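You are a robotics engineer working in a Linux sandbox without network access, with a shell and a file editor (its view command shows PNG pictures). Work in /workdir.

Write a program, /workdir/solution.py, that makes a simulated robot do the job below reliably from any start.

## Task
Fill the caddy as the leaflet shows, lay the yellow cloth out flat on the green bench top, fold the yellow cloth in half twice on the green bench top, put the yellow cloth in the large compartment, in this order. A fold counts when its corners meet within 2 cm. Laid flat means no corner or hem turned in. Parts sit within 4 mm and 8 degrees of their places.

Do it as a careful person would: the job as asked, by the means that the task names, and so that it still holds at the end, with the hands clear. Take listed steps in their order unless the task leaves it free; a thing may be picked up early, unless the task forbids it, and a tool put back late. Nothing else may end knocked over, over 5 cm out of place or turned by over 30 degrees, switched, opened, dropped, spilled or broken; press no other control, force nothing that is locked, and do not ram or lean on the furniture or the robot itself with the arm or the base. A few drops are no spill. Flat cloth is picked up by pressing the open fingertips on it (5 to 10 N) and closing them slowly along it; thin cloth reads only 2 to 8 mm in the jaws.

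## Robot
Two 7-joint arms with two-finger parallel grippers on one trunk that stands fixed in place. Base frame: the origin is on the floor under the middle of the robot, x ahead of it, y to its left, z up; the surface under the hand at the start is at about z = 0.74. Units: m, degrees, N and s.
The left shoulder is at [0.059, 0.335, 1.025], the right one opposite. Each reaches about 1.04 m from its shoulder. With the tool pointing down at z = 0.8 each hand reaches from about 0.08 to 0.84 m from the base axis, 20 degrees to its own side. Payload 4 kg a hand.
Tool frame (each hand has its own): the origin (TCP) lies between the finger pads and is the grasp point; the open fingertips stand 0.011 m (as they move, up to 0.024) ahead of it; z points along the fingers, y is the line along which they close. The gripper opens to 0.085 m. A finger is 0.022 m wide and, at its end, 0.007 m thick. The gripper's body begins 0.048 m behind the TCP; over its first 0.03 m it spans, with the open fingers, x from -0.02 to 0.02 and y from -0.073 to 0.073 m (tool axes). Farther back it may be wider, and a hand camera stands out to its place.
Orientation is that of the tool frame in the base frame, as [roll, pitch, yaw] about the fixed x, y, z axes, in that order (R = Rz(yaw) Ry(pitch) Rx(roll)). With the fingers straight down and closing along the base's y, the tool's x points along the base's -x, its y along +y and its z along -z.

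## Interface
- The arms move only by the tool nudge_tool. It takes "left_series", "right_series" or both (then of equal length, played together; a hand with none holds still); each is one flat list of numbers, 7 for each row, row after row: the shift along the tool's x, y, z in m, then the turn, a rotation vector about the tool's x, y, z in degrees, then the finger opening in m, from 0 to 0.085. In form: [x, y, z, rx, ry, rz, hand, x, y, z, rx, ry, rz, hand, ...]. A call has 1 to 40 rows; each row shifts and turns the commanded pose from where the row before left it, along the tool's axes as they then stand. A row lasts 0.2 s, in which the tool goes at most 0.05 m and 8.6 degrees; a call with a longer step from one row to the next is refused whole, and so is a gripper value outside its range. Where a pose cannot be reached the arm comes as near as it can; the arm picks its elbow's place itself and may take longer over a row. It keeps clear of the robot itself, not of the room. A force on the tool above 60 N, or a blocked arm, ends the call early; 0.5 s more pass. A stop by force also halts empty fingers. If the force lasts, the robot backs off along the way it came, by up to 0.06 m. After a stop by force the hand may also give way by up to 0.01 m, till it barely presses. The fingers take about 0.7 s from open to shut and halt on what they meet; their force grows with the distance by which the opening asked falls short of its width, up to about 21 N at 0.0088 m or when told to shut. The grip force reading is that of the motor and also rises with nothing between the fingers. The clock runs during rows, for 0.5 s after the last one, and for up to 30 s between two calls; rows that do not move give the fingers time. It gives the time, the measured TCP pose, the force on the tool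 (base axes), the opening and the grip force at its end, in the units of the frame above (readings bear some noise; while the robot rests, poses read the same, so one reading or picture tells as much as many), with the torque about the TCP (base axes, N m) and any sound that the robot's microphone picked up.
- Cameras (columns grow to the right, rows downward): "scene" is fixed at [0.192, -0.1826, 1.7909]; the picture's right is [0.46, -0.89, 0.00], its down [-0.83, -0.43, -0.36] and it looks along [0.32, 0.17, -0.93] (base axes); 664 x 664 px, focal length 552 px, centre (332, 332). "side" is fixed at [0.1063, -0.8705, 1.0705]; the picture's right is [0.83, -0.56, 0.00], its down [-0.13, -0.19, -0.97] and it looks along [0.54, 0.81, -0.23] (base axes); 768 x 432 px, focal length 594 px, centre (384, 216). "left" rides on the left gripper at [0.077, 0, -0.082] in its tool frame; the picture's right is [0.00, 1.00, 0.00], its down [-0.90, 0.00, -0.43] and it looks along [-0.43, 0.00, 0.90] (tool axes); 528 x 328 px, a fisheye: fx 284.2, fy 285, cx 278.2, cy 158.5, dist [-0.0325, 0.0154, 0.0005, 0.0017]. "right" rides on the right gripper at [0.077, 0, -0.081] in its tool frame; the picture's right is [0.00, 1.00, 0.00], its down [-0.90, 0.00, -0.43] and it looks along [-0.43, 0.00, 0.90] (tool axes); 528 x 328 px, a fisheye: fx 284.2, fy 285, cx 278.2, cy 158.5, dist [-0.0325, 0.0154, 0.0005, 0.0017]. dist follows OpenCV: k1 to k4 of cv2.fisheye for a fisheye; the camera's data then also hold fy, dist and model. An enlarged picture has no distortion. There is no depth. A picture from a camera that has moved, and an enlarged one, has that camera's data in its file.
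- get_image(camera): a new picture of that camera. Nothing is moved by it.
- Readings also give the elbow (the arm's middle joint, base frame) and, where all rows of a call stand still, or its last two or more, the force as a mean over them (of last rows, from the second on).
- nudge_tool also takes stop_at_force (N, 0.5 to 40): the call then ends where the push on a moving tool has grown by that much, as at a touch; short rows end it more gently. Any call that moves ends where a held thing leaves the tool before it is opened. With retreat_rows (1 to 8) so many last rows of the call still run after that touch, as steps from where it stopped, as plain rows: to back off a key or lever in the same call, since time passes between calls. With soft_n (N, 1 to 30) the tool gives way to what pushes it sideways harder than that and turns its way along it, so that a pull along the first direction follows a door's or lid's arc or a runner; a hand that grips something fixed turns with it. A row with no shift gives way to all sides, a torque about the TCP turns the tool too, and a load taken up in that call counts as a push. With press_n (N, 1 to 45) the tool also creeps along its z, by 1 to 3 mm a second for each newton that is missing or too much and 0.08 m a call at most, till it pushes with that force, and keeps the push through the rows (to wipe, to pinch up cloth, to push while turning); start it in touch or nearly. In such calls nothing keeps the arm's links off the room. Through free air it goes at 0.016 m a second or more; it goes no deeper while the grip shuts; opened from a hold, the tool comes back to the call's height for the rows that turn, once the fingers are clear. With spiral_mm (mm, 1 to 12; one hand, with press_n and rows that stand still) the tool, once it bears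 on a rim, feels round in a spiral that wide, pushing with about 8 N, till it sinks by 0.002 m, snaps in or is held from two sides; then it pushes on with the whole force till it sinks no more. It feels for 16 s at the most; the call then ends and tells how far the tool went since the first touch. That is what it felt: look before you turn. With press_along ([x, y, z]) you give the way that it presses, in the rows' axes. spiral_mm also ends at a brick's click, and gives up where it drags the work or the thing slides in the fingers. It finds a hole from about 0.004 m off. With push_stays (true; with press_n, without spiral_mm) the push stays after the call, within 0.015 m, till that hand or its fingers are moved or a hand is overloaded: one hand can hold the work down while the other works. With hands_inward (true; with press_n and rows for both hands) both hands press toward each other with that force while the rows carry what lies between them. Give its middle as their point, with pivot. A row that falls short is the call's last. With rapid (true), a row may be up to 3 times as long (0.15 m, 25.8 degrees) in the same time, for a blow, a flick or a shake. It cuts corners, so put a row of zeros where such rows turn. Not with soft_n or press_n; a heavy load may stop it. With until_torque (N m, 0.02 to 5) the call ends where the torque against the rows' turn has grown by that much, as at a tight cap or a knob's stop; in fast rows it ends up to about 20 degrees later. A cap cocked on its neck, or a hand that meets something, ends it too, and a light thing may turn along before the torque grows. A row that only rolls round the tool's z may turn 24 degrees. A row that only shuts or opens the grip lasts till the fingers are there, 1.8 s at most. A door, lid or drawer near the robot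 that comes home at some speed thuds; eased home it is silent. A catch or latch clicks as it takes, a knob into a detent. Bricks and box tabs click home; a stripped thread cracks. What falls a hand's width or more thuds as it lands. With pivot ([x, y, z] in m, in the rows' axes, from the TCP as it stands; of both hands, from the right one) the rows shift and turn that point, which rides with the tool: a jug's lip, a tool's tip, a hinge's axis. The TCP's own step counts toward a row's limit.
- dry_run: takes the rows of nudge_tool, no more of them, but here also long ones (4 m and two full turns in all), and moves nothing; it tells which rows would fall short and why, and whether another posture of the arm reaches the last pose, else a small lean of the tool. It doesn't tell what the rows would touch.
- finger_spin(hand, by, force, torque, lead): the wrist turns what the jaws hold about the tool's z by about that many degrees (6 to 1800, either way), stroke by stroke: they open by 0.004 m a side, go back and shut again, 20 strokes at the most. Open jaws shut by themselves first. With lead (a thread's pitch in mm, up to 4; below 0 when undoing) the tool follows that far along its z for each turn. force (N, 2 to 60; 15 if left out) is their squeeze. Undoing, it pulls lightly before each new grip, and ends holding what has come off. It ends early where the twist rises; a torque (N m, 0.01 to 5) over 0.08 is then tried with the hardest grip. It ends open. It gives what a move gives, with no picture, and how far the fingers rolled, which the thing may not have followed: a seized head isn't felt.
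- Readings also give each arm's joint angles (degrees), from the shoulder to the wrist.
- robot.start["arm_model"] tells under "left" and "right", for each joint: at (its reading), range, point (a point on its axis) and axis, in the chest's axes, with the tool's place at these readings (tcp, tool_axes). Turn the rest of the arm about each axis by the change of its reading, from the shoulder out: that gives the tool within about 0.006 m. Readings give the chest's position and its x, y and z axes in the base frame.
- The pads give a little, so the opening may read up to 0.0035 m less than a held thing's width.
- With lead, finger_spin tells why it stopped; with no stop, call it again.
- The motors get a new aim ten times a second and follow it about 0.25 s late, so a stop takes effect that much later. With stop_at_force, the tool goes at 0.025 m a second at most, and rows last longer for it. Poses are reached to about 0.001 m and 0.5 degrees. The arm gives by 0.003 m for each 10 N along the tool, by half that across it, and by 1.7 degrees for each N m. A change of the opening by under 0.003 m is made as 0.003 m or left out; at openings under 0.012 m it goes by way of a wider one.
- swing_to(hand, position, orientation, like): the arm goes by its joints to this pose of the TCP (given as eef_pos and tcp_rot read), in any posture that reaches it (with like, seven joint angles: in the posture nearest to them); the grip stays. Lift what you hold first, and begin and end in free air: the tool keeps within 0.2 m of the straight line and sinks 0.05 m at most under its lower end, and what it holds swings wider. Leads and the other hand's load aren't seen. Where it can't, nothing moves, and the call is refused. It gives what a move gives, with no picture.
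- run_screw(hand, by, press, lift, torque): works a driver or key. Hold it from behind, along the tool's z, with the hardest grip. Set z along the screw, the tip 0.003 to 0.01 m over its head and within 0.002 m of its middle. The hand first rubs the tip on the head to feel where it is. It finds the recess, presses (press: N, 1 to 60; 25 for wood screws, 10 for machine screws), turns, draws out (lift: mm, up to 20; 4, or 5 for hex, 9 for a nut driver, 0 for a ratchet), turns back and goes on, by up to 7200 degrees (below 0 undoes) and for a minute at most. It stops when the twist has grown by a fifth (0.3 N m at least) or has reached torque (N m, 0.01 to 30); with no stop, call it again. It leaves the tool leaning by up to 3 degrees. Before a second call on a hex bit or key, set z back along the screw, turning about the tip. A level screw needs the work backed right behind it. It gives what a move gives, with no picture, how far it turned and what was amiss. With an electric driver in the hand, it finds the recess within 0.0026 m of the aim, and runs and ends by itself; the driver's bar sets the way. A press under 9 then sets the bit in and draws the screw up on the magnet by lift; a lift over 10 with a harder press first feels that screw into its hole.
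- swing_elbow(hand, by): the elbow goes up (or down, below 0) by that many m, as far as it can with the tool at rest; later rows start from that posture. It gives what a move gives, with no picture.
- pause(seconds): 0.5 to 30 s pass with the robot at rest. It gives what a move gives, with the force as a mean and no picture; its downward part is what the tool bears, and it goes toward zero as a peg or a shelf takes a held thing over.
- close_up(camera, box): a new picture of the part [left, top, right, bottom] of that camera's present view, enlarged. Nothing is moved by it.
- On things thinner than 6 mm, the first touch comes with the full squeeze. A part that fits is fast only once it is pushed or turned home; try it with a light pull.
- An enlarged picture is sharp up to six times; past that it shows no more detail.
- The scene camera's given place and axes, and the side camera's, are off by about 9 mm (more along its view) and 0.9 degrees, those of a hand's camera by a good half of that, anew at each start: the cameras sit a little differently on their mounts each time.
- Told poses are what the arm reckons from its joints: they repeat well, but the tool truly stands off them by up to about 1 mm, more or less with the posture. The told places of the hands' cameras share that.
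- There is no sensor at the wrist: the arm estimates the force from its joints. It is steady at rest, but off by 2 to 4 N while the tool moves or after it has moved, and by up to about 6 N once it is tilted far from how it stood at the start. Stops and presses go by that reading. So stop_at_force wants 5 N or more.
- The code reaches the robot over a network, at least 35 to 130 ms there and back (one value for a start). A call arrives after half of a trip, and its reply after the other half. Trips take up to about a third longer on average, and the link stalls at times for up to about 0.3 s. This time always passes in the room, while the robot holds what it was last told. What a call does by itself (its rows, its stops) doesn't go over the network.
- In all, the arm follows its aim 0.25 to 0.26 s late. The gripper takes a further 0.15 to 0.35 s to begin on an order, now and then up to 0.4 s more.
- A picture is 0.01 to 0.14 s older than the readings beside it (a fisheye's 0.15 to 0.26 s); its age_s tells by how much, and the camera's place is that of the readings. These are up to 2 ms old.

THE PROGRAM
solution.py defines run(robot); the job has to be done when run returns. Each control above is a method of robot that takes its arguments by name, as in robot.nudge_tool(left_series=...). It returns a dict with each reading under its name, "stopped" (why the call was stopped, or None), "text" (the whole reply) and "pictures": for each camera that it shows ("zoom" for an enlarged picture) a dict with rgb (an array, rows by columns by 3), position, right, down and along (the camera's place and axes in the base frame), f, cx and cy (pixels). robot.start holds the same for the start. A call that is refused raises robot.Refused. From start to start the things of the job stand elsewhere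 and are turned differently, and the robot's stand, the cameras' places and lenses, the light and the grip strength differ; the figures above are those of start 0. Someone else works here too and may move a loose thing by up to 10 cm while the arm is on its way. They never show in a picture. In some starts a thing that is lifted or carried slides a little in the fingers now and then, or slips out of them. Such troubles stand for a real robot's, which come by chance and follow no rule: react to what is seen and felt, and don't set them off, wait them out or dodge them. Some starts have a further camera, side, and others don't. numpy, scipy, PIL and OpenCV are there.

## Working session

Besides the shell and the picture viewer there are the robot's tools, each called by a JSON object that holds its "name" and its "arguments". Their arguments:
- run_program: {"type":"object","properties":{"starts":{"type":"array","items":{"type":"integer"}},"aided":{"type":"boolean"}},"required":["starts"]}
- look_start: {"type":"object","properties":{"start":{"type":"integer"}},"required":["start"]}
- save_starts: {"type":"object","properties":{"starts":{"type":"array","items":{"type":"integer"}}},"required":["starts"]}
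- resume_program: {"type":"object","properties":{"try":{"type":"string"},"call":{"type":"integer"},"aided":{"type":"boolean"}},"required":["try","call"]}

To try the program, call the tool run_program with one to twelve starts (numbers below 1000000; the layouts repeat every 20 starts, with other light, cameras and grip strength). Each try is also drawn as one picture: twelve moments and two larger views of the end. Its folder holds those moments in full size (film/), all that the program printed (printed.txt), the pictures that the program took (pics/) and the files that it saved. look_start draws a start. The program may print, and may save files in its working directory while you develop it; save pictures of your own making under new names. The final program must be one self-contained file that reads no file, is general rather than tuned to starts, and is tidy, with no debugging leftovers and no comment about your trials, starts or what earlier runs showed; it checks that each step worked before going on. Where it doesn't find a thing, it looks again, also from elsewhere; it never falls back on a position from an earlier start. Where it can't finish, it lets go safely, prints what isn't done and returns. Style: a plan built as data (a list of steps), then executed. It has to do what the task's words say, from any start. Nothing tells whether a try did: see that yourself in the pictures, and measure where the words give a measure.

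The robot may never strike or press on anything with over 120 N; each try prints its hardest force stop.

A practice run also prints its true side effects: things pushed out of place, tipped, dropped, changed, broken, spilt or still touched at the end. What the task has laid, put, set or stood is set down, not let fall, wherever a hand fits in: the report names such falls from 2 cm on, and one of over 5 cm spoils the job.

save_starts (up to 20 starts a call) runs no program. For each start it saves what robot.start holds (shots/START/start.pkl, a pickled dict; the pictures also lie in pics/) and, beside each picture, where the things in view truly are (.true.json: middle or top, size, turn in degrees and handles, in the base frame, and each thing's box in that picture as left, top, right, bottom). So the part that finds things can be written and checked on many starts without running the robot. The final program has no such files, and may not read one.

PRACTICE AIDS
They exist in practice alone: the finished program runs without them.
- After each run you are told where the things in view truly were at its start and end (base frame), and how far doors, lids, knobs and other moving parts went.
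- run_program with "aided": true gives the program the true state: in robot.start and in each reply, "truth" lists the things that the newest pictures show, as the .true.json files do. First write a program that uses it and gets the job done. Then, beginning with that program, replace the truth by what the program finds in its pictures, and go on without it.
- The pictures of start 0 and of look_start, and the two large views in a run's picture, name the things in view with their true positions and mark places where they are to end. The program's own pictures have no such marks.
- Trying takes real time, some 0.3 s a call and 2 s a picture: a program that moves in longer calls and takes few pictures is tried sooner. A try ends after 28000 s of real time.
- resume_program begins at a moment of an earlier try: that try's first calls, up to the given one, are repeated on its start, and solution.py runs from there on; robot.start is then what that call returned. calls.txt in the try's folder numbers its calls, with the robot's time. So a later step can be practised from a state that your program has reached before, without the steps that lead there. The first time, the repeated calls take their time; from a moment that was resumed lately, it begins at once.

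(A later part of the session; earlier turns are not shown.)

{"name": "run_program", "arguments": {"starts": [184,185,186,187,188,189,190,191,192,193,194,195], "aided": true}}

```text
start 184: the program ran to its end; ended at 1507 s after 547 calls; force stops 0; side effects: polish cloth is still touched; picture: runs/162_start184/film.png
truly, at the start (base frame, m): wooden caddy middle [0.527, -0.278, 0.755], turned -108.0 degrees; divider middle [0.335, 0.296, 0.758], turned -75.0 degrees; cream shoe brush middle [0.571, 0.109, 0.759], turned -140.0 degrees; black shoe brush middle [0.465, -0.034, 0.759], turned -154.0 degrees; round dauber middle [0.42, 0.352, 0.758], turned 33.0 degrees; red wax tin middle [0.488, 0.202, 0.752], turned 8.0 degrees; yellow cloth middle [0.638, 0.288, 0.759], its own corners [[0.618, 0.305, 0.741], [0.627, 0.179, 0.743], [0.754, 0.353, 0.749], [0.637, 0.409, 0.742]], 24% lying open; green bench top top [0.63, 0.0, 0.74], turned -90.0 degrees; large compartment top [0.583, -0.297, 0.746], turned -108.0 degrees; shoe care set leaflet middle [0.85, -0.01, 0.873], turned -91.0 degrees
truly, at the end (base frame, m): wooden caddy middle [0.528, -0.28, 0.755], turned -108.0 degrees; divider middle [0.479, -0.263, 0.764], turned -108.0 degrees; cream shoe brush middle [0.452, -0.224, 0.765], turned -108.0 degrees; black shoe brush middle [0.404, -0.208, 0.765], turned -108.0 degrees; round dauber middle [0.423, -0.318, 0.764], turned 22.0 degrees; red wax tin middle [0.374, -0.302, 0.758], turned -23.0 degrees; yellow cloth middle [0.498, 0.085, 0.744], its own corners [[0.586, -0.09, 0.741], [0.344, -0.027, 0.749], [0.405, 0.255, 0.744], [0.652, 0.193, 0.751]], 88% lying open; green bench top top [0.63, 0.0, 0.74], turned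 -90.0 degrees; large compartment top [0.584, -0.298, 0.746], turned -108.0 degrees; shoe care set leaflet middle [0.85, -0.01, 0.873], turned -91.0 degrees
cream brush: it slipped out of the fingers
cloth: the fingers did not get hold of it
cloth: the fingers did not get hold of it

start 185: the program ran to its end; ended at 1502 s after 538 calls; force stops 0; side effects: none; picture: runs/162_start185/film.png
truly, at the start (base frame, m): wooden caddy middle [0.418, -0.523, 0.755], turned -146.0 degrees; divider middle [0.271, 0.152, 0.758], turned -96.0 degrees; cream shoe brush middle [0.409, -0.051, 0.759], turned 18.0 degrees; black shoe brush middle [0.399, 0.128, 0.759], turned 69.0 degrees; round dauber middle [0.237, -0.037, 0.758], turned 106.0 degrees; red wax tin middle [0.269, 0.315, 0.752], turned 5.0 degrees; yellow cloth middle [0.506, 0.152, 0.761], its own corners [[0.505, 0.169, 0.741], [0.49, 0.051, 0.743], [0.631, 0.133, 0.741], [0.509, 0.293, 0.742]], 28% lying open; green bench top top [0.53, -0.15, 0.74], turned -90.0 degrees; large compartment top [0.451, -0.571, 0.746], turned -146.0 degrees; shoe care set leaflet middle [0.748, -0.258, 0.873], turned -91.0 degrees
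truly, at the end (base frame, m): wooden caddy middle [0.417, -0.519, 0.755], turned -145.0 degrees; divider middle [0.389, -0.476, 0.764], turned -145.0 degrees; cream shoe brush middle [0.392, -0.429, 0.765], turned 35.0 degrees; black shoe brush middle [0.362, -0.386, 0.765], turned -146.0 degrees; round dauber middle [0.309, -0.484, 0.764], turned -11.0 degrees; red wax tin middle [0.283, -0.442, 0.758], turned -53.0 degrees; yellow cloth middle [0.537, 0.228, 0.742], its own corners [[0.399, 0.371, 0.749], [0.404, 0.094, 0.75], [0.68, 0.083, 0.741], [0.637, 0.325, 0.742]], 94% lying open; green bench top top [0.53, -0.15, 0.74], turned -90.0 degrees; large compartment top [0.45, -0.567, 0.746], turned -145.0 degrees
cloth: the fingers did not get hold of it
cloth: the fingers did not get hold of it
cloth: it slipped out of the fingers
smooth the cloth's hems: it does not lie as it should

start 186: the program ran to its end; ended at 1501 s after 545 calls; force stops 0; side effects: none; picture: runs/162_start186/film.png
truly, at the start (base frame, m): wooden caddy middle [0.641, -0.393, 0.755], turned -4.0 degrees; divider middle [0.452, 0.17, 0.758], turned -109.0 degrees; cream shoe brush middle [0.583, 0.347, 0.759], turned -99.0 degrees; black shoe brush middle [0.701, -0.064, 0.759], turned -90.0 degrees; round dauber middle [0.623, 0.014, 0.758], turned 81.0 degrees; red wax tin middle [0.419, 0.379, 0.752], turned 139.0 degrees; yellow cloth middle [0.674, 0.166, 0.763], its own corners [[0.662, 0.178, 0.741], [0.679, 0.072, 0.742], [0.612, 0.201, 0.741], [0.651, 0.269, 0.742]], 19% lying open; green bench top top [0.68, -0.1, 0.74], turned -90.0 degrees; large compartment top [0.646, -0.334, 0.746], turned -4.0 degrees; shoe care set leaflet middle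 [0.885, -0.139, 0.873], turned -89.0 degrees
truly, at the end (base frame, m): wooden caddy middle [0.642, -0.394, 0.755], turned -4.0 degrees; divider middle [0.639, -0.446, 0.764], turned 176.0 degrees; cream shoe brush middle [0.606, -0.48, 0.765], turned 176.0 degrees; black shoe brush middle [0.602, -0.532, 0.765], turned 176.0 degrees; round dauber middle [0.704, -0.488, 0.764], turned 52.0 degrees; red wax tin middle [0.699, -0.54, 0.758], turned 38.0 degrees; yellow cloth middle [0.545, 0.075, 0.742], its own corners [[0.406, 0.23, 0.746], [0.691, 0.2, 0.752], [0.682, -0.077, 0.749], [0.452, -0.006, 0.744]], 94% lying open; green bench top top [0.68, -0.1, 0.74], turned -90.0 degrees; large compartment top [0.646, -0.335, 0.746], turned -4.0 degrees
cloth: the fingers did not get hold of it
cloth: it slipped out of the fingers
cloth: the fingers did not get hold of it
put the cloth in the large compartment: the fingers did not get hold of it
put the cloth in the large compartment: the fingers did not get hold of it
put the cloth in the large compartment: the fingers did not get hold of it
see that it lies within the walls: its corners do not meet

start 187: the program ran to its end; ended at 1118 s after 453 calls; force stops 0; side effects: none; picture: runs/162_start187/film.png
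truly, at the start (base frame, m): wooden caddy middle [0.634, -0.155, 0.755], turned 9.0 degrees; divider middle [0.409, 0.334, 0.758], turned -89.0 degrees; cream shoe brush middle [0.526, 0.325, 0.759], turned -16.0 degrees; black shoe brush middle [0.636, 0.493, 0.759], turned 177.0 degrees; round dauber middle [0.547, 0.156, 0.758], turned -104.0 degrees; red wax tin middle [0.359, 0.349, 0.752], turned 160.0 degrees; yellow cloth middle [0.661, 0.291, 0.762], its own corners [[0.645, 0.314, 0.741], [0.663, 0.2, 0.742], [0.606, 0.305, 0.756], [0.615, 0.394, 0.741]], 19% lying open; green bench top top [0.68, 0.05, 0.74], turned -90.0 degrees; large compartment top [0.625, -0.096, 0.746], turned 9.0 degrees; shoe care set leaflet middle [0.913, -0.028, 0.873], turned -89.0 degrees
truly, at the end (base frame, m): wooden caddy middle [0.633, -0.152, 0.755], turned 9.0 degrees; divider middle [0.642, -0.203, 0.764], turned 9.0 degrees; cream shoe brush middle [0.618, -0.246, 0.765], turned -171.0 degrees; black shoe brush middle [0.626, -0.296, 0.765], turned 9.0 degrees; round dauber middle [0.713, -0.229, 0.764], turned -119.0 degrees; red wax tin middle [0.722, -0.279, 0.758], turned 88.0 degrees; yellow cloth middle [0.634, -0.089, 0.75], its own corners [[0.577, -0.009, 0.756], [0.578, -0.009, 0.751], [0.579, -0.007, 0.753], [0.578, -0.007, 0.755]], 26% lying open; green bench top top [0.68, 0.05, 0.74], turned -90.0 degrees; large compartment top [0.624, -0.094, 0.746], turned 9.0 degrees
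red tin: it slipped out of the fingers
cloth: the fingers did not get hold of it
cloth: the fingers did not get hold of it
cloth: the fingers did not get hold of it

start 188: the program ran to its end; ended at 1502 s after 561 calls; force stops 0; side effects: polish cloth is still touched; picture: runs/162_start188/film.png
truly, at the start (base frame, m): wooden caddy middle [0.454, -0.221, 0.755], turned -34.0 degrees; divider middle [0.306, 0.201, 0.758], turned -70.0 degrees; cream shoe brush middle [0.483, 0.067, 0.759], turned -59.0 degrees; black shoe brush middle [0.39, 0.103, 0.759], turned 93.0 degrees; round dauber middle [0.381, 0.452, 0.758], turned 146.0 degrees; red wax tin middle [0.56, 0.465, 0.752], turned -69.0 degrees; yellow cloth middle [0.538, 0.288, 0.759], its own corners [[0.518, 0.305, 0.741], [0.527, 0.179, 0.743], [0.654, 0.353, 0.749], [0.537, 0.409, 0.742]], 24% lying open; green bench top top [0.53, 0.0, 0.74], turned -90.0 degrees; large compartment top [0.486, -0.172, 0.746], turned -34.0 degrees; shoe care set leaflet middle [0.759, 0.0, 0.873], turned -90.0 degrees
truly, at the end (base frame, m): wooden caddy middle [0.458, -0.215, 0.755], turned -34.0 degrees; divider middle [0.429, -0.257, 0.764], turned -34.0 degrees; cream shoe brush middle [0.384, -0.273, 0.765], turned -34.0 degrees; black shoe brush middle [0.357, -0.314, 0.765], turned 146.0 degrees; round dauber middle [0.465, -0.326, 0.764], turned 112.0 degrees; red wax tin middle [0.437, -0.367, 0.758], turned -133.0 degrees; yellow cloth middle [0.454, 0.25, 0.743], its own corners [[0.559, 0.09, 0.741], [0.31, 0.127, 0.743], [0.344, 0.414, 0.744], [0.599, 0.375, 0.753]], 88% lying open; green bench top top [0.53, 0.0, 0.74], turned -90.0 degrees; large compartment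 top [0.491, -0.166, 0.746], turned -34.0 degrees; shoe care set leaflet middle [0.759, 0.0, 0.873], turned -90.0 degrees
put the cloth in the large compartment: the fingers did not get hold of it
put the cloth in the large compartment: the fingers did not get hold of it
put the cloth in the large compartment: the fingers did not get hold of it
see that it lies within the walls: it does not lie as it should
cloth: it slipped out of the fingers
fold the cloth in half: the arms stand awkwardly

start 189: the program ran to its end; ended at 1506 s after 581 calls; force stops 0; side effects: none; picture: runs/162_start189/film.png
truly, at the start (base frame, m): wooden caddy middle [0.527, -0.234, 0.755], turned 147.0 degrees; divider middle [0.389, 0.277, 0.758], turned -109.0 degrees; cream shoe brush middle [0.551, 0.116, 0.759], turned 174.0 degrees; black shoe brush middle [0.48, 0.384, 0.759], turned -89.0 degrees; round dauber middle [0.349, 0.03, 0.758], turned 6.0 degrees; red wax tin middle [0.516, 0.484, 0.752], turned 22.0 degrees; yellow cloth middle [0.638, 0.288, 0.759], its own corners [[0.618, 0.305, 0.741], [0.627, 0.179, 0.743], [0.753, 0.353, 0.749], [0.637, 0.41, 0.742]], 24% lying open; green bench top top [0.63, 0.0, 0.74], turned -90.0 degrees; large compartment top [0.495, -0.284, 0.746], turned 147.0 degrees
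truly, at the end (base frame, m): wooden caddy middle [0.525, -0.241, 0.755], turned 147.0 degrees; divider middle [0.554, -0.197, 0.764], turned 147.0 degrees; cream shoe brush middle [0.6, -0.183, 0.765], turned 147.0 degrees; black shoe brush middle [0.627, -0.141, 0.765], turned 147.0 degrees; round dauber middle [0.517, -0.13, 0.764], turned -34.0 degrees; red wax tin middle [0.544, -0.087, 0.758], turned -37.0 degrees; yellow cloth middle [0.505, -0.289, 0.75], its own corners [[0.501, -0.187, 0.752], [0.507, -0.193, 0.752], [0.504, -0.196, 0.754], [0.498, -0.188, 0.751]], 27% lying open; green bench top top [0.63, 0.0, 0.74], turned -90.0 degrees; large compartment top [0.493, -0.29, 0.746], turned 147.0 degrees
put the cloth in the large compartment: the fingers did not get hold of it
put the cloth in the large compartment: the fingers did not get hold of it
see that it lies within the walls: it does not lie as it should
put the cloth in the large compartment: the fingers did not get hold of it
put the cloth in the large compartment: the fingers did not get hold of it
put the cloth in the large compartment: the fingers did not get hold of it
put the cloth in the large compartment: the fingers did not get hold of it

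start 190: the program ran to its end; ended at 1502 s after 587 calls; force stops 0; side effects: none; picture: runs/162_start190/film.png
truly, at the start (base frame, m): wooden caddy middle [0.669, -0.366, 0.755], turned 106.0 degrees; divider middle [0.5, 0.29, 0.758], turned -91.0 degrees; cream shoe brush middle [0.653, 0.084, 0.759], turned -56.0 degrees; black shoe brush middle [0.427, 0.089, 0.759], turned 68.0 degrees; round dauber middle [0.449, 0.325, 0.758], turned -161.0 degrees; red wax tin middle [0.375, 0.386, 0.752], turned -176.0 degrees; yellow cloth middle [0.633, 0.39, 0.76], its own corners [[0.624, 0.398, 0.741], [0.639, 0.264, 0.742], [0.581, 0.394, 0.755], [0.59, 0.495, 0.741]], 23% lying open; green bench top top [0.68, 0.05, 0.74], turned -90.0 degrees; large compartment top [0.612, -0.382, 0.746], turned 106.0 degrees; shoe care set leaflet middle [0.86, 0.042, 0.873], turned -102.0 degrees
truly, at the end (base frame, m): wooden caddy middle [0.663, -0.368, 0.755], turned 106.0 degrees; divider middle [0.713, -0.356, 0.764], turned -74.0 degrees; cream shoe brush middle [0.756, -0.374, 0.765], turned 106.0 degrees; black shoe brush middle [0.805, -0.361, 0.765], turned 106.0 degrees; round dauber middle [0.731, -0.279, 0.764], turned 125.0 degrees; red wax tin middle [0.78, -0.264, 0.758], turned 108.0 degrees; yellow cloth middle [0.517, 0.064, 0.742], its own corners [[0.351, -0.047, 0.754], [0.627, -0.106, 0.746], [0.689, 0.175, 0.741], [0.414, 0.222, 0.76]], 98% lying open; green bench top top [0.68, 0.05, 0.74], turned -90.0 degrees; large compartment top [0.606, -0.384, 0.746], turned 106.0 degrees; shoe care set leaflet middle [0.86, 0.042, 0.873], turned -102.0 degrees
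put the cloth in the large compartment: the fingers did not get hold of it
put the cloth in the large compartment: the fingers did not get hold of it
put the cloth in the large compartment: the fingers did not get hold of it
put the cloth in the large compartment: the fingers did not get hold of it
put the cloth in the large compartment: the fingers did not get hold of it
put the cloth in the large compartment: the fingers did not get hold of it
put the cloth in the large compartment: it went amiss time and again

start 191: the program ran to its end; ended at 1500 s after 556 calls; force stops 0; side effects: polish cloth is still touched; picture: runs/162_start191/film.png
truly, at the start (base frame, m): wooden caddy middle [0.471, -0.528, 0.755], turned 65.0 degrees; divider middle [0.266, 0.101, 0.758], turned -99.0 degrees; cream shoe brush middle [0.426, -0.169, 0.759], turned -79.0 degrees; black shoe brush middle [0.305, -0.064, 0.759], turned -12.0 degrees; round dauber middle [0.44, 0.214, 0.758], turned 63.0 degrees; red wax tin middle [0.48, 0.025, 0.752], turned -126.0 degrees; yellow cloth middle [0.55, 0.234, 0.76], its own corners [[0.534, 0.249, 0.741], [0.546, 0.14, 0.742], [0.53, 0.33, 0.76], [0.524, 0.332, 0.741]], 19% lying open; green bench top top [0.53, -0.1, 0.74], turned -90.0 degrees; large compartment top [0.417, -0.503, 0.746], turned 65.0 degrees; shoe care set leaflet middle [0.723, -0.061, 0.873], turned -99.0 degrees
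truly, at the end (base frame, m): wooden caddy middle [0.464, -0.525, 0.755], turned 65.0 degrees; divider middle [0.512, -0.546, 0.764], turned -115.0 degrees; cream shoe brush middle [0.533, -0.589, 0.765], turned -115.0 degrees; black shoe brush middle [0.579, -0.611, 0.765], turned -115.0 degrees; round dauber middle [0.573, -0.501, 0.764], turned -27.0 degrees; red wax tin middle [0.62, -0.523, 0.758], turned 149.0 degrees; yellow cloth middle [0.443, 0.339, 0.745], its own corners [[0.392, 0.299, 0.745], [0.383, 0.292, 0.741], [0.406, 0.253, 0.753], [0.413, 0.244, 0.751]], 29% lying open; green bench top top [0.53, -0.1, 0.74], turned -90.0 degrees; large compartment top [0.41, -0.5, 0.746], turned 65.0 degrees
divider: it slipped out of the fingers
cloth: the fingers did not get hold of it
put the cloth in the large compartment: its corners do not meet
cloth: it slipped out of the fingers
fold the cloth in half: the arms stand awkwardly
smooth the cloth's hems: it does not lie as it should

start 192: the program ran to its end; ended at 1502 s after 581 calls; force stops 0; side effects: none; picture: runs/162_start192/film.png
truly, at the start (base frame, m): wooden caddy middle [0.668, -0.27, 0.755], turned 169.0 degrees; divider middle [0.517, 0.287, 0.758], turned -96.0 degrees; cream shoe brush middle [0.58, 0.045, 0.759], turned -135.0 degrees; black shoe brush middle [0.55, 0.532, 0.759], turned -50.0 degrees; round dauber middle [0.637, 0.413, 0.758], turned -78.0 degrees; red wax tin middle [0.641, 0.341, 0.752], turned -168.0 degrees; yellow cloth middle [0.738, 0.338, 0.759], its own corners [[0.718, 0.355, 0.741], [0.727, 0.229, 0.743], [0.853, 0.403, 0.749], [0.737, 0.46, 0.742]], 24% lying open; green bench top top [0.73, 0.05, 0.74], turned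 -90.0 degrees; large compartment top [0.657, -0.328, 0.746], turned 169.0 degrees; shoe care set leaflet middle [0.946, 0.138, 0.873], turned -95.0 degrees
truly, at the end (base frame, m): wooden caddy middle [0.667, -0.271, 0.755], turned 169.0 degrees; divider middle [0.677, -0.22, 0.764], turned -11.0 degrees; cream shoe brush middle [0.713, -0.19, 0.765], turned 169.0 degrees; black shoe brush middle [0.723, -0.138, 0.765], turned 169.0 degrees; round dauber middle [0.616, -0.17, 0.764], turned -147.0 degrees; red wax tin middle [0.626, -0.119, 0.758], turned 124.0 degrees; yellow cloth middle [0.603, 0.164, 0.743], its own corners [[0.611, 0.36, 0.756], [0.431, 0.181, 0.759], [0.609, -0.042, 0.741], [0.602, 0.165, 0.743]], 80% lying open; green bench top top [0.73, 0.05, 0.74], turned -90.0 degrees; large compartment top [0.656, -0.329, 0.746], turned 169.0 degrees; shoe care set leaflet middle [0.946, 0.138, 0.873], turned -95.0 degrees
black brush: it slipped out of the fingers
red tin: it slipped out of the fingers
cloth: the fingers did not get hold of it
cloth: the fingers did not get hold of it
put the cloth in the large compartment: the fingers did not get hold of it
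put the cloth in the large compartment: the fingers did not get hold of it
put the cloth in the large compartment: the fingers did not get hold of it
see that it lies within the walls: its corners do not meet

start 193: the program ran to its end; ended at 1501 s after 581 calls; force stops 0; side effects: polish cloth is still touched; picture: runs/162_start193/film.png
truly, at the start (base frame, m): wooden caddy middle [0.586, -0.264, 0.755], turned -7.0 degrees; divider middle [0.403, 0.233, 0.758], turned -103.0 degrees; cream shoe brush middle [0.646, -0.016, 0.759], turned 159.0 degrees; black shoe brush middle [0.37, -0.148, 0.759], turned 100.0 degrees; round dauber middle [0.492, -0.019, 0.758], turned 41.0 degrees; red wax tin middle [0.551, 0.368, 0.752], turned 169.0 degrees; yellow cloth middle [0.638, 0.238, 0.759], its own corners [[0.618, 0.255, 0.741], [0.627, 0.129, 0.743], [0.754, 0.303, 0.749], [0.637, 0.359, 0.742]], 24% lying open; green bench top top [0.63, -0.05, 0.74], turned -90.0 degrees; large compartment top [0.593, -0.205, 0.746], turned -7.0 degrees; shoe care set leaflet middle [0.845, -0.011, 0.873], turned -92.0 degrees
truly, at the end (base frame, m): wooden caddy middle [0.587, -0.266, 0.755], turned -7.0 degrees; divider middle [0.58, -0.318, 0.764], turned 173.0 degrees; cream shoe brush middle [0.547, -0.35, 0.765], turned 173.0 degrees; black shoe brush middle [0.541, -0.403, 0.765], turned -7.0 degrees; round dauber middle [0.644, -0.362, 0.764], turned 3.0 degrees; red wax tin middle [0.637, -0.412, 0.758], turned 112.0 degrees; yellow cloth middle [0.539, 0.183, 0.747], its own corners [[0.455, 0.064, 0.741], [0.495, 0.318, 0.762], [0.478, 0.295, 0.741], [0.491, 0.033, 0.741]], 45% lying open; green bench top top [0.63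, -0.05, 0.74], turned -90.0 degrees; large compartment top [0.594, -0.208, 0.746], turned -7.0 degrees; shoe care set leaflet middle [0.845, -0.011, 0.873], turned -92.0 degrees
smooth the cloth's corners down: the arms stand awkwardly
put the cloth in the large compartment: the fingers did not get hold of it
put the cloth in the large compartment: the fingers did not get hold of it
put the cloth in the large compartment: the fingers did not get hold of it
put the cloth in the large compartment: the fingers did not get hold of it
put the cloth in the large compartment: the fingers did not get hold of it
put the cloth in the large compartment: the fingers did not get hold of it
put the cloth in the large compartment: it went amiss time and again
smooth the cloth's hems: it does not lie as it should

start 194: the program ran to its end; ended at 1505 s after 563 calls; force stops 0; side effects: none; picture: runs/162_start194/film.png
truly, at the start (base frame, m): wooden caddy middle [0.56, -0.269, 0.755], turned -118.0 degrees; divider middle [0.44, 0.359, 0.758], turned -98.0 degrees; cream shoe brush middle [0.553, 0.068, 0.759], turned 125.0 degrees; black shoe brush middle [0.518, 0.298, 0.759], turned -97.0 degrees; round dauber middle [0.484, 0.185, 0.758], turned 17.0 degrees; red wax tin middle [0.378, 0.358, 0.752], turned -162.0 degrees; yellow cloth middle [0.746, 0.346, 0.76], its own corners [[0.718, 0.352, 0.741], [0.755, 0.258, 0.742], [0.758, 0.422, 0.744], [0.704, 0.443, 0.742]], 26% lying open; green bench top top [0.68, 0.0, 0.74], turned -90.0 degrees; large compartment top [0.612, -0.297, 0.746], turned -118.0 degrees
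truly, at the end (base frame, m): wooden caddy middle [0.556, -0.267, 0.755], turned -118.0 degrees; divider middle [0.509, -0.244, 0.764], turned -118.0 degrees; cream shoe brush middle [0.491, -0.2, 0.765], turned 62.0 degrees; black shoe brush middle [0.446, -0.176, 0.765], turned -118.0 degrees; round dauber middle [0.446, -0.286, 0.764], turned -1.0 degrees; red wax tin middle [0.401, -0.263, 0.758], turned 174.0 degrees; yellow cloth middle [0.539, 0.097, 0.742], its own corners [[0.39, -0.034, 0.748], [0.671, -0.053, 0.748], [0.69, 0.233, 0.741], [0.41, 0.243, 0.749]], 96% lying open; green bench top top [0.68, 0.0, 0.74], turned -90.0 degrees; large compartment top [0.608, -0.295, 0.746], turned -118.0 degrees
red tin: it is not where it was
cloth: the fingers did not get hold of it
cloth: the fingers did not get hold of it
put the cloth in the large compartment: the fingers did not get hold of it
put the cloth in the large compartment: the fingers did not get hold of it
put the cloth in the large compartment: the fingers did not get hold of it
put the cloth in the large compartment: the fingers did not get hold of it
put the cloth in the large compartment: the fingers did not get hold of it
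put the cloth in the large compartment: the fingers did not get hold of it
put the cloth in the large compartment: it went amiss time and again

start 195: the program ran to its end; ended at 1502 s after 574 calls; force stops 0; side effects: polish cloth is still touched; picture: runs/162_start195/film.png
truly, at the start (base frame, m): wooden caddy middle [0.634, -0.446, 0.755], turned -85.0 degrees; divider middle [0.412, 0.203, 0.758], turned -91.0 degrees; cream shoe brush middle [0.511, -0.099, 0.759], turned -40.0 degrees; black shoe brush middle [0.699, -0.168, 0.759], turned -29.0 degrees; round dauber middle [0.667, 0.25, 0.758], turned 39.0 degrees; red wax tin middle [0.624, 0.06, 0.752], turned -45.0 degrees; yellow cloth middle [0.699, 0.174, 0.761], its own corners [[0.69, 0.192, 0.741], [0.68, 0.078, 0.742], [0.656, 0.202, 0.768], [0.714, 0.285, 0.741]], 21% lying open; green bench top top [0.73, -0.1, 0.74], turned -90.0 degrees; large compartment top [0.692, -0.441, 0.746], turned -85.0 degrees
truly, at the end (base frame, m): wooden caddy middle [0.635, -0.447, 0.755], turned -85.0 degrees; divider middle [0.583, -0.451, 0.764], turned -85.0 degrees; cream shoe brush middle [0.544, -0.425, 0.765], turned -85.0 degrees; black shoe brush middle [0.493, -0.429, 0.765], turned -85.0 degrees; round dauber middle [0.553, -0.523, 0.764], turned -56.0 degrees; red wax tin middle [0.503, -0.527, 0.758], turned -96.0 degrees; yellow cloth middle [0.474, 0.426, 0.743], its own corners [[0.541, 0.277, 0.741], [0.538, 0.57, 0.754], [0.537, 0.559, 0.769], [0.537, 0.283, 0.746]], 50% lying open; green bench top top [0.73, -0.1, 0.74], turned -90.0 degrees; large compartment top [0.693, -0.441, 0.746], turned -85.0 degrees
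smooth the cloth's corners down: the arms stand awkwardly
put the cloth in the large compartment: the fingers did not get hold of it
put the cloth in the large compartment: the fingers did not get hold of it
put the cloth in the large compartment: the fingers did not get hold of it
see that it lies within the walls: it does not lie as it should
cloth: the fingers did not get hold of it
cloth: the fingers did not get hold of it
```

```bash
cd /workdir; for d in runs/162_*; do echo == $d; awk '/STEP slide the cloth toward/{p=1} /STEP lay the/{p=0} p' $d/log.txt | grep -v "STEP\|astray\|caddy (" | cut -c1-170 | grep "gathered\|lifted\|hem\|room\|SPOILT\|laid\|expect\|SEE" | sed 's/cover.*| open/|/; s/ top / /' | awk '{printf "%s; ", $0} END{print ""}' | sed 's/\[[0-9]*\] *//g' | cut -c1-1500; done
```

```text
== runs/162_start184

== runs/162_start185

== runs/162_start186
SEE 14 | 0.25 0.76 d 7 22 30 13 22 13; expect 4 [152. 148.] lack 46 fill 1.014; SEE 15 | 0.27 0.762 d 9 16 20 11 17 12; expect 4 [151. 150.] lack 2 fill 1.123; hem 7.0; gathered [0.0027] [0.0027]; SEE 16 | 0.26 0.762 d 10 16 19 10 17 11; expect 4 [149. 148.] lack 21 fill 1.113; hem 6.0; gathered [0.0036] [0.0036]; SEE 17 | 0.25 0.763 d 9 18 18 10 15 10; expect 4 [151. 148.] lack 23 fill 1.089; hem 6.1; gathered [0.002] [0.002]; SEE 18 | 0.27 0.76 d 9 18 18 11 11 10; expect 4 [154. 149.] lack 8 fill 1.112; hem 6.2; gathered [0.0044] [0.0041]; lifted [0.0041]; laid [0.0041] [0. 0. 2.]; SEE 19 | 0.28 0.767 d 9 17 22 11 17 9; expect 4 [160. 151.] lack 2 fill 1.097; room 28; expect 4 [160. 151.] lack 2 fill 0.947; hem 29.9; SPOILT its corners do not meet; 
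== runs/162_start187
SEE 14 | 0.26 0.757 d 14 4 6 4 10 10; expect 4 [152. 152.] lack 6 fill 1.114; SEE 15 | 0.26 0.757 d 7 3 3 2 5 6; expect 4 [154. 151.] lack 1 fill 1.123; hem 5.3; gathered [0.0064] [0.0064]; lifted [0.0059]; laid [0.0059] [-2. -0.  2.]; SEE 16 | 0.26 0.763 d 5 3 2 2 4 4; expect 4 [150. 148.] lack 5 fill 1.136; room 7; expect 4 [150. 148.] lack 5 fill 0.975; hem 6.6; 
== runs/162_start188
SEE 16 | 0.26 0.761 d 25 9 26 26 20 21; expect 4 [152. 149.] lack 22 fill 1.082; SEE 17 | 0.27 0.762 d 26 8 13 24 19 13; expect 4 [154. 152.] lack 3 fill 1.088; hem 5.8; gathered [0.0023] [0.0023]; SEE 18 | 0.26 0.762 d 24 7 10 19 17 12; expect 4 [152. 151.] lack 5 fill 1.105; hem 6.2; gathered [0.0053] [0.0023]; SEE 19 | 0.26 0.762 d 24 8 9 18 16 12; expect 4 [156. 149.] lack 7 fill 1.078; hem 6.1; gathered [0.0053] [0.0023]; SEE 20 | 0.26 0.763 d 27 6 13 17 21 17; expect 4 [154. 151.] lack 5 fill 1.096; hem 5.9; gathered [0.0023] [0.0023]; lifted [0.0023]; laid [0.0023] [1. 3. 1.]; SEE 21 | 0.27 0.771 d 36 6 26 15 33 27; expect 4 [168. 151.] lack 6 fill 1.025; room 11; expect 4 [168. 151.] lack 6 fill 0.882; SPOILT it does not lie as it should; 
== runs/162_start189
SEE 10 | 0.25 0.763 d 14 18 9 9 5 12; expect 4 [156. 149.] lack 40 fill 1.021; SEE 11 | 0.26 0.762 d 12 15 7 8 5 11; expect 4 [153. 151.] lack 3 fill 1.106; hem 5.6; gathered [0.0023] [0.002]; SEE 12 | 0.26 0.761 d 12 15 8 8 5 10; expect 4 [155. 148.] lack 5 fill 1.111; hem 5.5; gathered [0.002] [0.002]; SEE 13 | 0.26 0.761 d 13 14 7 9 3 9; expect 4 [152. 149.] lack 14 fill 1.098; hem 5.1; gathered [0.0052] [0.0049]; lifted [0.0029]; laid [0.0029] [1. 3. 2.]; SEE 14 | 0.28 0.769 d 17 21 6 21 20 17; expect 4 [164. 148.] lack 12 fill 1.060; room 5; expect 4 [164. 148.] lack 12 fill 0.911; SPOILT it does not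 lie as it should; SEE 26 | 0.26 0.757 d 7 9 25 13 13 16; expect 4 [152. 149.] lack 23 fill 1.098; SEE 27 | 0.26 0.757 d 4 4 4 2 4 5; expect 4 [152. 152.] lack 1 fill 1.122; hem 6.1; gathered [0.0029] [0.0029]; SEE 28 | 0.26 0.757 d 3 3 5 3 4 5; expect 4 [153. 152.] lack 6 fill 1.104; hem 6.3; gathered [0.0023] [0.0023]; SEE 29 | 0.27 0.756 d 4 2 5 3 5 5; expect 4 [152. 150.] lack 7 fill 1.121; hem 6.2; gathered [0.0] [0.0]; SEE 30 | 0.27 0.756 d 3 3 6 3 5 4; expect 4 [153. 152.] lack 6 fill 1.099; hem 5.8; gathered [0.002] [0.002]; SEE 31 | 0.26 0.756 d 3 3 5 3 5 4; expect 4 [155. 150.] lack 16 fill 1.088; hem 6.2; gathered [0.004] [0.004]; lifted [0.0036]; laid [0.0036] [-0.  2.  4.]; SEE 32 | 0.27 0.764 d 8 5 10 3 10 10; expect 4 [158. 148.] lack 6 fill 1.091; room 7; expect 4 [158. 148.] lack 6 fill 0.937; hem 5.6; 
== runs/162_start190
SEE 7 | 0.26 0.755 d 14 6 14 28 15 18; expect 4 [153. 152.] lack 34 fill 1.052; SEE 8 | 0.27 0.755 d 10 2 5 10 9 7; expect 4 [153. 151.] lack 0 fill 1.130; hem 5.7; gathered [0.0027] [0.0027]; SEE 9 | 0.26 0.755 d 9 3 5 10 8 7; expect 4 [151. 150.] lack 6 fill 1.124; hem 5.8; gathered [0.0027] [0.0027]; SEE 10 | 0.27 0.755 d 10 4 4 10 8 7; expect 4 [151. 151.] lack 5 fill 1.123; hem 5.3; gathered [0.0] [0.0]; SEE 11 | 0.27 0.754 d 10 3 4 10 9 7; expect 4 [151. 151.] lack 6 fill 1.119; hem 5.6; gathered [0.002] [0.002]; SEE 12 | 0.27 0.757 d 10 4 4 11 9 7; expect 4 [151. 150.] lack 5 fill 1.127; hem 5.7; gathered [0.0027] [0.0027]; SEE 13 | 0.27 0.755 d 10 4 5 11 9 8; expect 4 [151. 150.] lack 5 fill 1.127; hem 6.1; gathered [0.0031] [0.0031]; SPOILT it went amiss time and again; 
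== runs/162_start191
SEE 9 | 0.25 0.758 d 35 17 9 13 21 25; expect 4 [151. 149.] lack 34 fill 1.047; SEE 10 | 0.27 0.759 d 15 11 7 3 10 13; expect 4 [153. 149.] lack 3 fill 1.125; hem 13.4; SPOILT its corners do not meet; 
== runs/162_start192
SEE 20 | 0.26 0.754 d 5 27 5 22 23 25; expect 4 [151. 149.] lack 27 fill 1.089; SEE 21 | 0.27 0.754 d 2 12 5 11 11 12; expect 4 [152. 151.] lack 1 fill 1.123; hem 6.3; gathered [0.0025] [0.0025]; SEE 22 | 0.26 0.755 d 2 12 5 11 11 11; expect 4 [154. 149.] lack 6 fill 1.118; hem 5.8; gathered [0.0056] [0.0031]; SEE 23 | 0.26 0.755 d 2 12 5 11 11 12; expect 4 [151. 150.] lack 7 fill 1.122; hem 6.2; gathered [0.0] [0.0]; SEE 24 | 0.26 0.755 d 1 12 5 11 11 12; expect 4 [151. 150.] lack 5 fill 1.121; hem 6.1; gathered [0.0025] [0.0025]; lifted [0.0025]; laid [0.0025] [0. 0. 3.]; SEE 25 | 0.27 0.77 d 2 24 17 24 24 25; expect 4 [160. 149.] lack 5 fill 1.077; room 21; expect 4 [160. 149.] lack 5 fill 0.926; hem 19.8; SPOILT its corners do not meet; 
== runs/162_start193
SEE 9 | 0.26 0.763 d 9 5 8 20 14 11; expect 4 [153. 153.] lack 39 fill 1.023; SEE 10 | 0.26 0.764 d 5 2 3 6 5 5; expect 4 [157. 150.] lack 3 fill 1.094; hem 6.5; gathered [0.0024] [0.0024]; SEE 11 | 0.27 0.766 d 5 1 5 6 6 5; expect 4 [153. 151.] lack 7 fill 1.109; hem 5.6; gathered [0.0033] [0.0029]; SEE 12 | 0.27 0.766 d 5 1 5 6 6 5; expect 4 [153. 151.] lack 6 fill 1.111; hem 6.7; gathered [0.0] [0.0]; SEE 13 | 0.27 0.766 d 6 1 4 6 6 5; expect 4 [153. 151.] lack 4 fill 1.119; hem 6.4; gathered [0.0] [0.0]; SEE 14 | 0.27 0.766 d 7 1 5 6 7 5; expect 4 [153. 151.] lack 7 fill 1.112; hem 6.4; gathered [0.0] [0.0]; SEE 15 | 0.27 0.766 d 7 1 4 7 7 4; expect 4 [153. 151.] lack 4 fill 1.120; hem 6.4; gathered [0.0015] [0.0015]; SPOILT it went amiss time and again; 
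== runs/162_start194
SEE 11 | 0.26 0.753 d 2 9 8 16 10 15; expect 4 [151. 151.] lack 22 fill 1.096; SEE 12 | 0.27 0.753 d 2 7 2 8 9 6; expect 4 [153. 152.] lack 1 fill 1.116; hem 6.1; gathered [0.0027] [0.0027]; SEE 13 | 0.27 0.753 d 2 7 2 7 8 6; expect 4 [151. 151.] lack 5 fill 1.119; hem 5.6; gathered [0.0033] [0.0033]; SEE 14 | 0.26 0.753 d 1 7 3 7 8 6; expect 4 [153. 151.] lack 6 fill 1.110; hem 6.5; gathered [0.0024] [0.0024]; SEE 15 | 0.27 0.753 d 2 7 2 8 8 6; expect 4 [151. 151.] lack 5 fill 1.117; hem 6.4; gathered [0.0] [0.0]; SEE 16 | 0.26 0.753 d 1 6 2 7 7 6; expect 4 [151. 151.] lack 9 fill 1.113; hem 5.4; gathered [0.0] [0.0]; SEE 17 | 0.26 0.753 d 2 6 2 7 8 6; expect 4 [154. 151.] lack 7 fill 1.112; hem 5.9; gathered [0.0021] [0.0021]; SPOILT it went amiss time and again; 
== runs/162_start195
SEE 11 | 0.26 0.755 d 17 4 5 10 15 7; expect 4 [154. 149.] lack 34 fill 1.059; SEE 12 | 0.27 0.754 d 7 2 4 6 6 4; expect 4 [151. 149.] lack 1 fill 1.145; hem 5.8; gathered [0.0024] [0.0024]; SEE 13 | 0.27 0.758 d 7 2 4 5 5 4; expect 4 [150. 150.] lack 4 fill 1.133; hem 5.7; gathered [0.0027] [0.0027]; SEE 14 | 0.27 0.759 d 7 1 4 6 6 5; expect 4 [150. 150.] lack 5 fill 1.131; hem 5.7; gathered [0.0] [0.0]; SEE 15 | 0.26 0.759 d 8 2 4 6 5 4; expect 4 [150. 150.] lack 13 fill 1.128; hem 5.9; gathered [0.006] [0.0048]; lifted [0.0032]; laid [0.0027] [-1.  0.  2.]; SEE 16 | 0.26 0.766 d 14 4 7 9 11 10; expect 4 [149. 147.] lack 15 fill 1.114; room 4; expect 4 [149. 147.] lack 15 fill 0.949; SPOILT it does not lie as it should; 
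```

```bash
cd /workdir; for d in runs/162_*; do echo == $d $(grep "STEP lay\|STEP fold the cloth in half [0-9]\|STEP put the cloth\|SPOILT\|DONE" $d/log.txt | sed 's/STEP lay.*/lay/; s/STEP fold.*/fold/; s/STEP put the cloth in the large compartment/stow/' | tr '\n' ' '); done; grep -n "TOWING\|def plan_tow" -A3 dev/src_bak_0540/80_cloth.py | head -40; grep -n "def pinch" -A22 dev/src_bak_0540/80_cloth.py;  grep -n "def caught\|def holding" -A4 dev/src_bak_0540/80_cloth.py
```

```text
== runs/162_start184 [317] lay [1477] fold
== runs/162_start185 [288] lay [989] fold [1164] SPOILT it does not lie as it should [1164] lay
== runs/162_start186 [371] lay [849] fold [1054] stow 404 [1239] SPOILT its corners do not meet [1239] lay
== runs/162_start187 [503] lay [854] fold [1052] stow 430 [1118] DONE
== runs/162_start188 [374] lay [734] fold [927] stow 372 [1109] SPOILT it does not lie as it should [1109] lay [1440] fold
== runs/162_start189 [287] lay [492] fold [673] stow 285 [814] SPOILT it does not lie as it should [814] lay [1088] fold [1272] stow 493
== runs/162_start190 [499] lay [616] fold [816] stow 351 [1075] SPOILT it went amiss time and again [1075] lay
== runs/162_start191 [427] lay [629] fold [823] stow 340 [837] SPOILT its corners do not meet [837] lay [1310] fold [1479] SPOILT it does not lie as it should [1479] lay
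== runs/162_start192 [391] lay [932] fold [1107] stow 453 [1293] SPOILT its corners do not meet [1293] lay
== runs/162_start193 [299] lay [469] fold [676] stow 292 [926] SPOILT it went amiss time and again [926] lay [1264] fold [1416] SPOILT it does not lie as it should [1416] lay
== runs/162_start194 [332] lay [599] fold [786] stow 320 [1044] SPOILT it went amiss time and again [1044] lay
== runs/162_start195 [315] lay [569] fold [792] stow 326 [936] SPOILT it does not lie as it should [936] lay [1407] fold
18:TOWING_NIPS = ((0.034, 3), (0.042, 4), (0.03, 7), (0.048, 3))      # depth and lean, in the order in which they are tried
19-VEER = 10               # how far the towed cloth trails to one side, as one of its edges is the stiffest
20-WHOLE = np.array([CLOTH_SIDE, CLOTH_SIDE])
21-TOLERANCE = 0.0125      # how far the outline may fall short of a rectangle's
--
549:    def plan_tow(self, tip, inward):
550-        """The Tow that takes the folded cloth by its closed corner into the large compartment, or None."""
551:        depth, roll = TOWING_NIPS[len(self.misses) % len(TOWING_NIPS)]
552-        nip = Nip(tip + depth * inward, inward, 8 * self.hand, span=depth + 0.011, wad=(0.0025, 0.012), roll=roll, press=15)
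553-        return self.planner.move((nip,), 0.0, lambda _: self.towing_lanes(nip.point), Tow)
554-
176:    def pinch(self, move):
177-        """Pinches the cloth up under the hands and lifts it a little."""
178-        self.gather(move.holds)
179-        if self.holding(move):
180-            self.run(move.over_nips(0.05), speed=0.1)
181-        log('  lifted',[], [h.arm.width for h in move.holds])
182-        if not self.holding(move):
183-            self.misses += [hold.nip.point for hold in move.holds if hold.arm.width <= hold.nip.wad[0]]
184-            self.let_go(move)
185-            raise Mishap("the fingers did not get hold of it")
186-
187-    def let_go(self, move):
188-        """Lets go of the cloth where it was taken up."""
189-        self.shake_off(move.over_nips(0.012), speed=0.1)
190-        self.rig.grip({hold.arm: 0.03 for hold in move.holds}, 3)
191-        self.shake_off(move.over_nips(0.1))
192-
193-    def put_back(self, move):
194-        """Sets what the hands still hold down in the middle of the bench."""
195-        shift = self.home - np.mean([hold.nip.point for hold in move.holds], 0)
196-        move = replace(move, holds=[replace(hold, nip=replace(hold.nip, point=hold.nip.point + shift, floor=0.0))
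197-                                    for hold in move.holds])
198-        self.where = replace(self.where, xy=self.home)
144:    def holding(move):
145-        return all(hold.nip.wad[0] < hold.arm.width < hold.nip.wad[1] for hold in move.holds)
146-
147-    def run(self, *keys, **options):
148-        """Runs the hands through key poses; returns why they stopped, or None."""
```

```bash
cd /workdir; for d in runs/15[0-7]_start* runs/14[0-9]_start*; do s=$(awk '/STEP put the cloth in/{p=1} /STEP lay the/{p=0} p' $d/log.txt 2>/dev/null| cut -c1-170 | grep "gathered\|lifted\|SPOILT\|laid\|SEE" | sed 's/SEE.*| open.* d /d /' | awk '{printf "%s; ", $0}' | sed 's/\[[0-9]*\] *//g' | cut -c1-600); [ -n "$s" ] && echo "$(basename $d) $s"; done
```

```text
150_start163 d 13 6 6 9 7 5; gathered [0.0019] [0.0019]; lifted [0.0019]; d 13 6 7 10 7 5; SPOILT it does not lie as it should; 
150_start165 d 2 13 13 7 11 9; gathered [0.0052] [0.0052]; lifted [0.0032]; laid [0.0032] [-2. -1.  1.]; d 2 11 11 3 11 5; 
150_start169 d 7 5 12 12 4 8; gathered [0.0064] [0.0061]; lifted [0.0035]; laid [0.0032] [ 1. -1.  2.]; d 26 7 23 12 25 21; 
150_start170 d 9 14 6 17 13 19; gathered [0.0045] [0.0045]; lifted [0.0045]; laid [0.0045] [-1.  0.  1.]; d 11 19 4 17 13 23; 
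150_start171 d 4 3 4 7 4 7; gathered [0.0011] [0.0011]; lifted [0.0011]; d 6 4 4 8 5 7; gathered [0.0019] [0.0019]; lifted [0.0019]; d 6 4 3 8 5 7; gathered [0.0] [0.0]; lifted [0.0]; d 7 4 3 8 6 7; gathered [0.0011] [0.0011]; lifted [0.0011]; d 6 4 4 8 5 7; gathered [0.0015] [0.0015]; lifted [0.0015]; d 6 4 4 8 5 7; gathered [0.0022] [0.0022]; lifted [0.0022]; SPOILT it went amiss time and again; 
157_start172 d 11 4 17 19 8 15; 
157_start173 d 14 6 12 5 16 9; gathered [0.0033] [0.0033]; lifted [0.0033]; laid [0.0033] [1. 0. 1.]; d 23 4 20 6 25 18; 
157_start174 d 5 13 20 14 12 11; gathered [0.0056] [0.0056]; lifted [0.0028]; d 4 17 26 19 16 17; SPOILT it does not lie as it should; 
157_start175 d 14 16 5 12 9 15; gathered [0.0029] [0.0026]; lifted [0.0026]; laid [0.0026] [-1.  0. -1.]; d 17 27 5 19 19 23; SPOILT it does not lie as it should; 
157_start176 d 16 2 17 5 14 19; gathered [0.0035] [0.0035]; lifted [0.0035]; laid [0.0035] [ 2.  2. -0.]; d 19 3 18 5 16 21; 
157_start177 d 9 14 4 2 5 11; gathered [0.003] [0.003]; lifted [0.0027]; laid [0.0027] [0. 0. 0.]; d 14 21 4 5 7 18; d 14 21 4 5 7 18; 
157_start178 d 3 7 9 2 9 2; 
157_start179 d 23 30 5 8 9 29; gathered [0.0024] [0.0024]; lifted [0.0024]; d 21 29 6 9 9 29; gathered [0.0041] [0.0036]; lifted [0.0032]; laid [0.0036] [0. 2. 1.]; d 24 37 8 15 17 37; d 23 37 7 15 17 36; 
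157_start180 d 9 2 9 5 9 8; gathered [0.0035] [0.0035]; lifted [0.0035]; laid [0.0035] [-1.  3.  3.]; d 9 2 10 4 11 7; 
157_start181 d 11 1 6 12 10 7; gathered [0.0044] [0.0044]; lifted [0.0044]; laid [0.004] [ 1. -1.  1.]; d 8 3 4 8 7 7; 
157_start182 d 16 15 8 4 6 14; gathered [0.0041] [0.0029]; lifted [0.0029]; d 29 30 9 4 7 28; SPOILT it does not lie as it should; 
145_start149 d 23 4 16 25 23 17; gathered [0.0052] [0.0052]; lifted [0.0052]; laid [0.0052] [0. 1. 0.]; d 21 4 4 20 20 8; 
145_start150 d 25 33 29 5 28 22; gathered [0.0019] [0.0019]; lifted [0.0019]; d 25 32 28 4 28 23; gathered [0.0027] [0.0027]; lifted [0.0027]; laid [0.0027] [-2.  0.  2.]; d 39 33 25 3 27 37; 
145_start151 d 29 29 21 19 12 25; gathered [0.0043] [0.0043]; lifted [0.0043]; laid [0.0041] [-0.  2.  1.]; d 27 25 11 2 9 27; 
145_start152 d 29 16 39 38 15 38; gathered [0.0037] [0.0037]; lifted [0.0037]; laid [0.0037] [ 1. -2.  0.]; d 16 5 18 20 11 17; SPOILT it does not lie as it should; 
145_start153 d 6 13 9 17 9 17; gathered [0.0035] [0.0035]; lifted [0.0035]; laid [0.0032] [-1. -1.  1.]; d 5 22 13 8 17 12; SPOILT it does not lie as it should; 
145_start154 d 12 25 40 38 13 44; SPOILT it does not lie as it should; d 16 17 42 54 17 40; gathered [0.003] [0.003]; lifted [0.003]; laid [0.003] [1. 0. 3.]; d 12 14 42 54 17 46; 
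145_start155 d 30 35 13 31 21 35; SPOILT it does not lie as it should; 
145_start158 d 48 43 25 18 20 35; gathered [0.0053] [0.002]; lifted [0.002]; d 48 42 25 18 22 33; gathered [0.0025] [0.0025]; lifted [0.0025]; d 47 41 25 18 21 33; SPOILT it does not lie as it should; 
145_start159 d 28 36 14 13 8 32; gathered [0.0015] [0.0015]; lifted [0.0015]; d 28 37 14 13 9 32; gathered [0.0019] [0.0019]; lifted [0.0019]; d 28 37 15 13 9 32; gathered [0.003] [0.003]; lifted [0.003]; d 57 44 7 19 15 40; SPOILT it does not lie as it should; 
```

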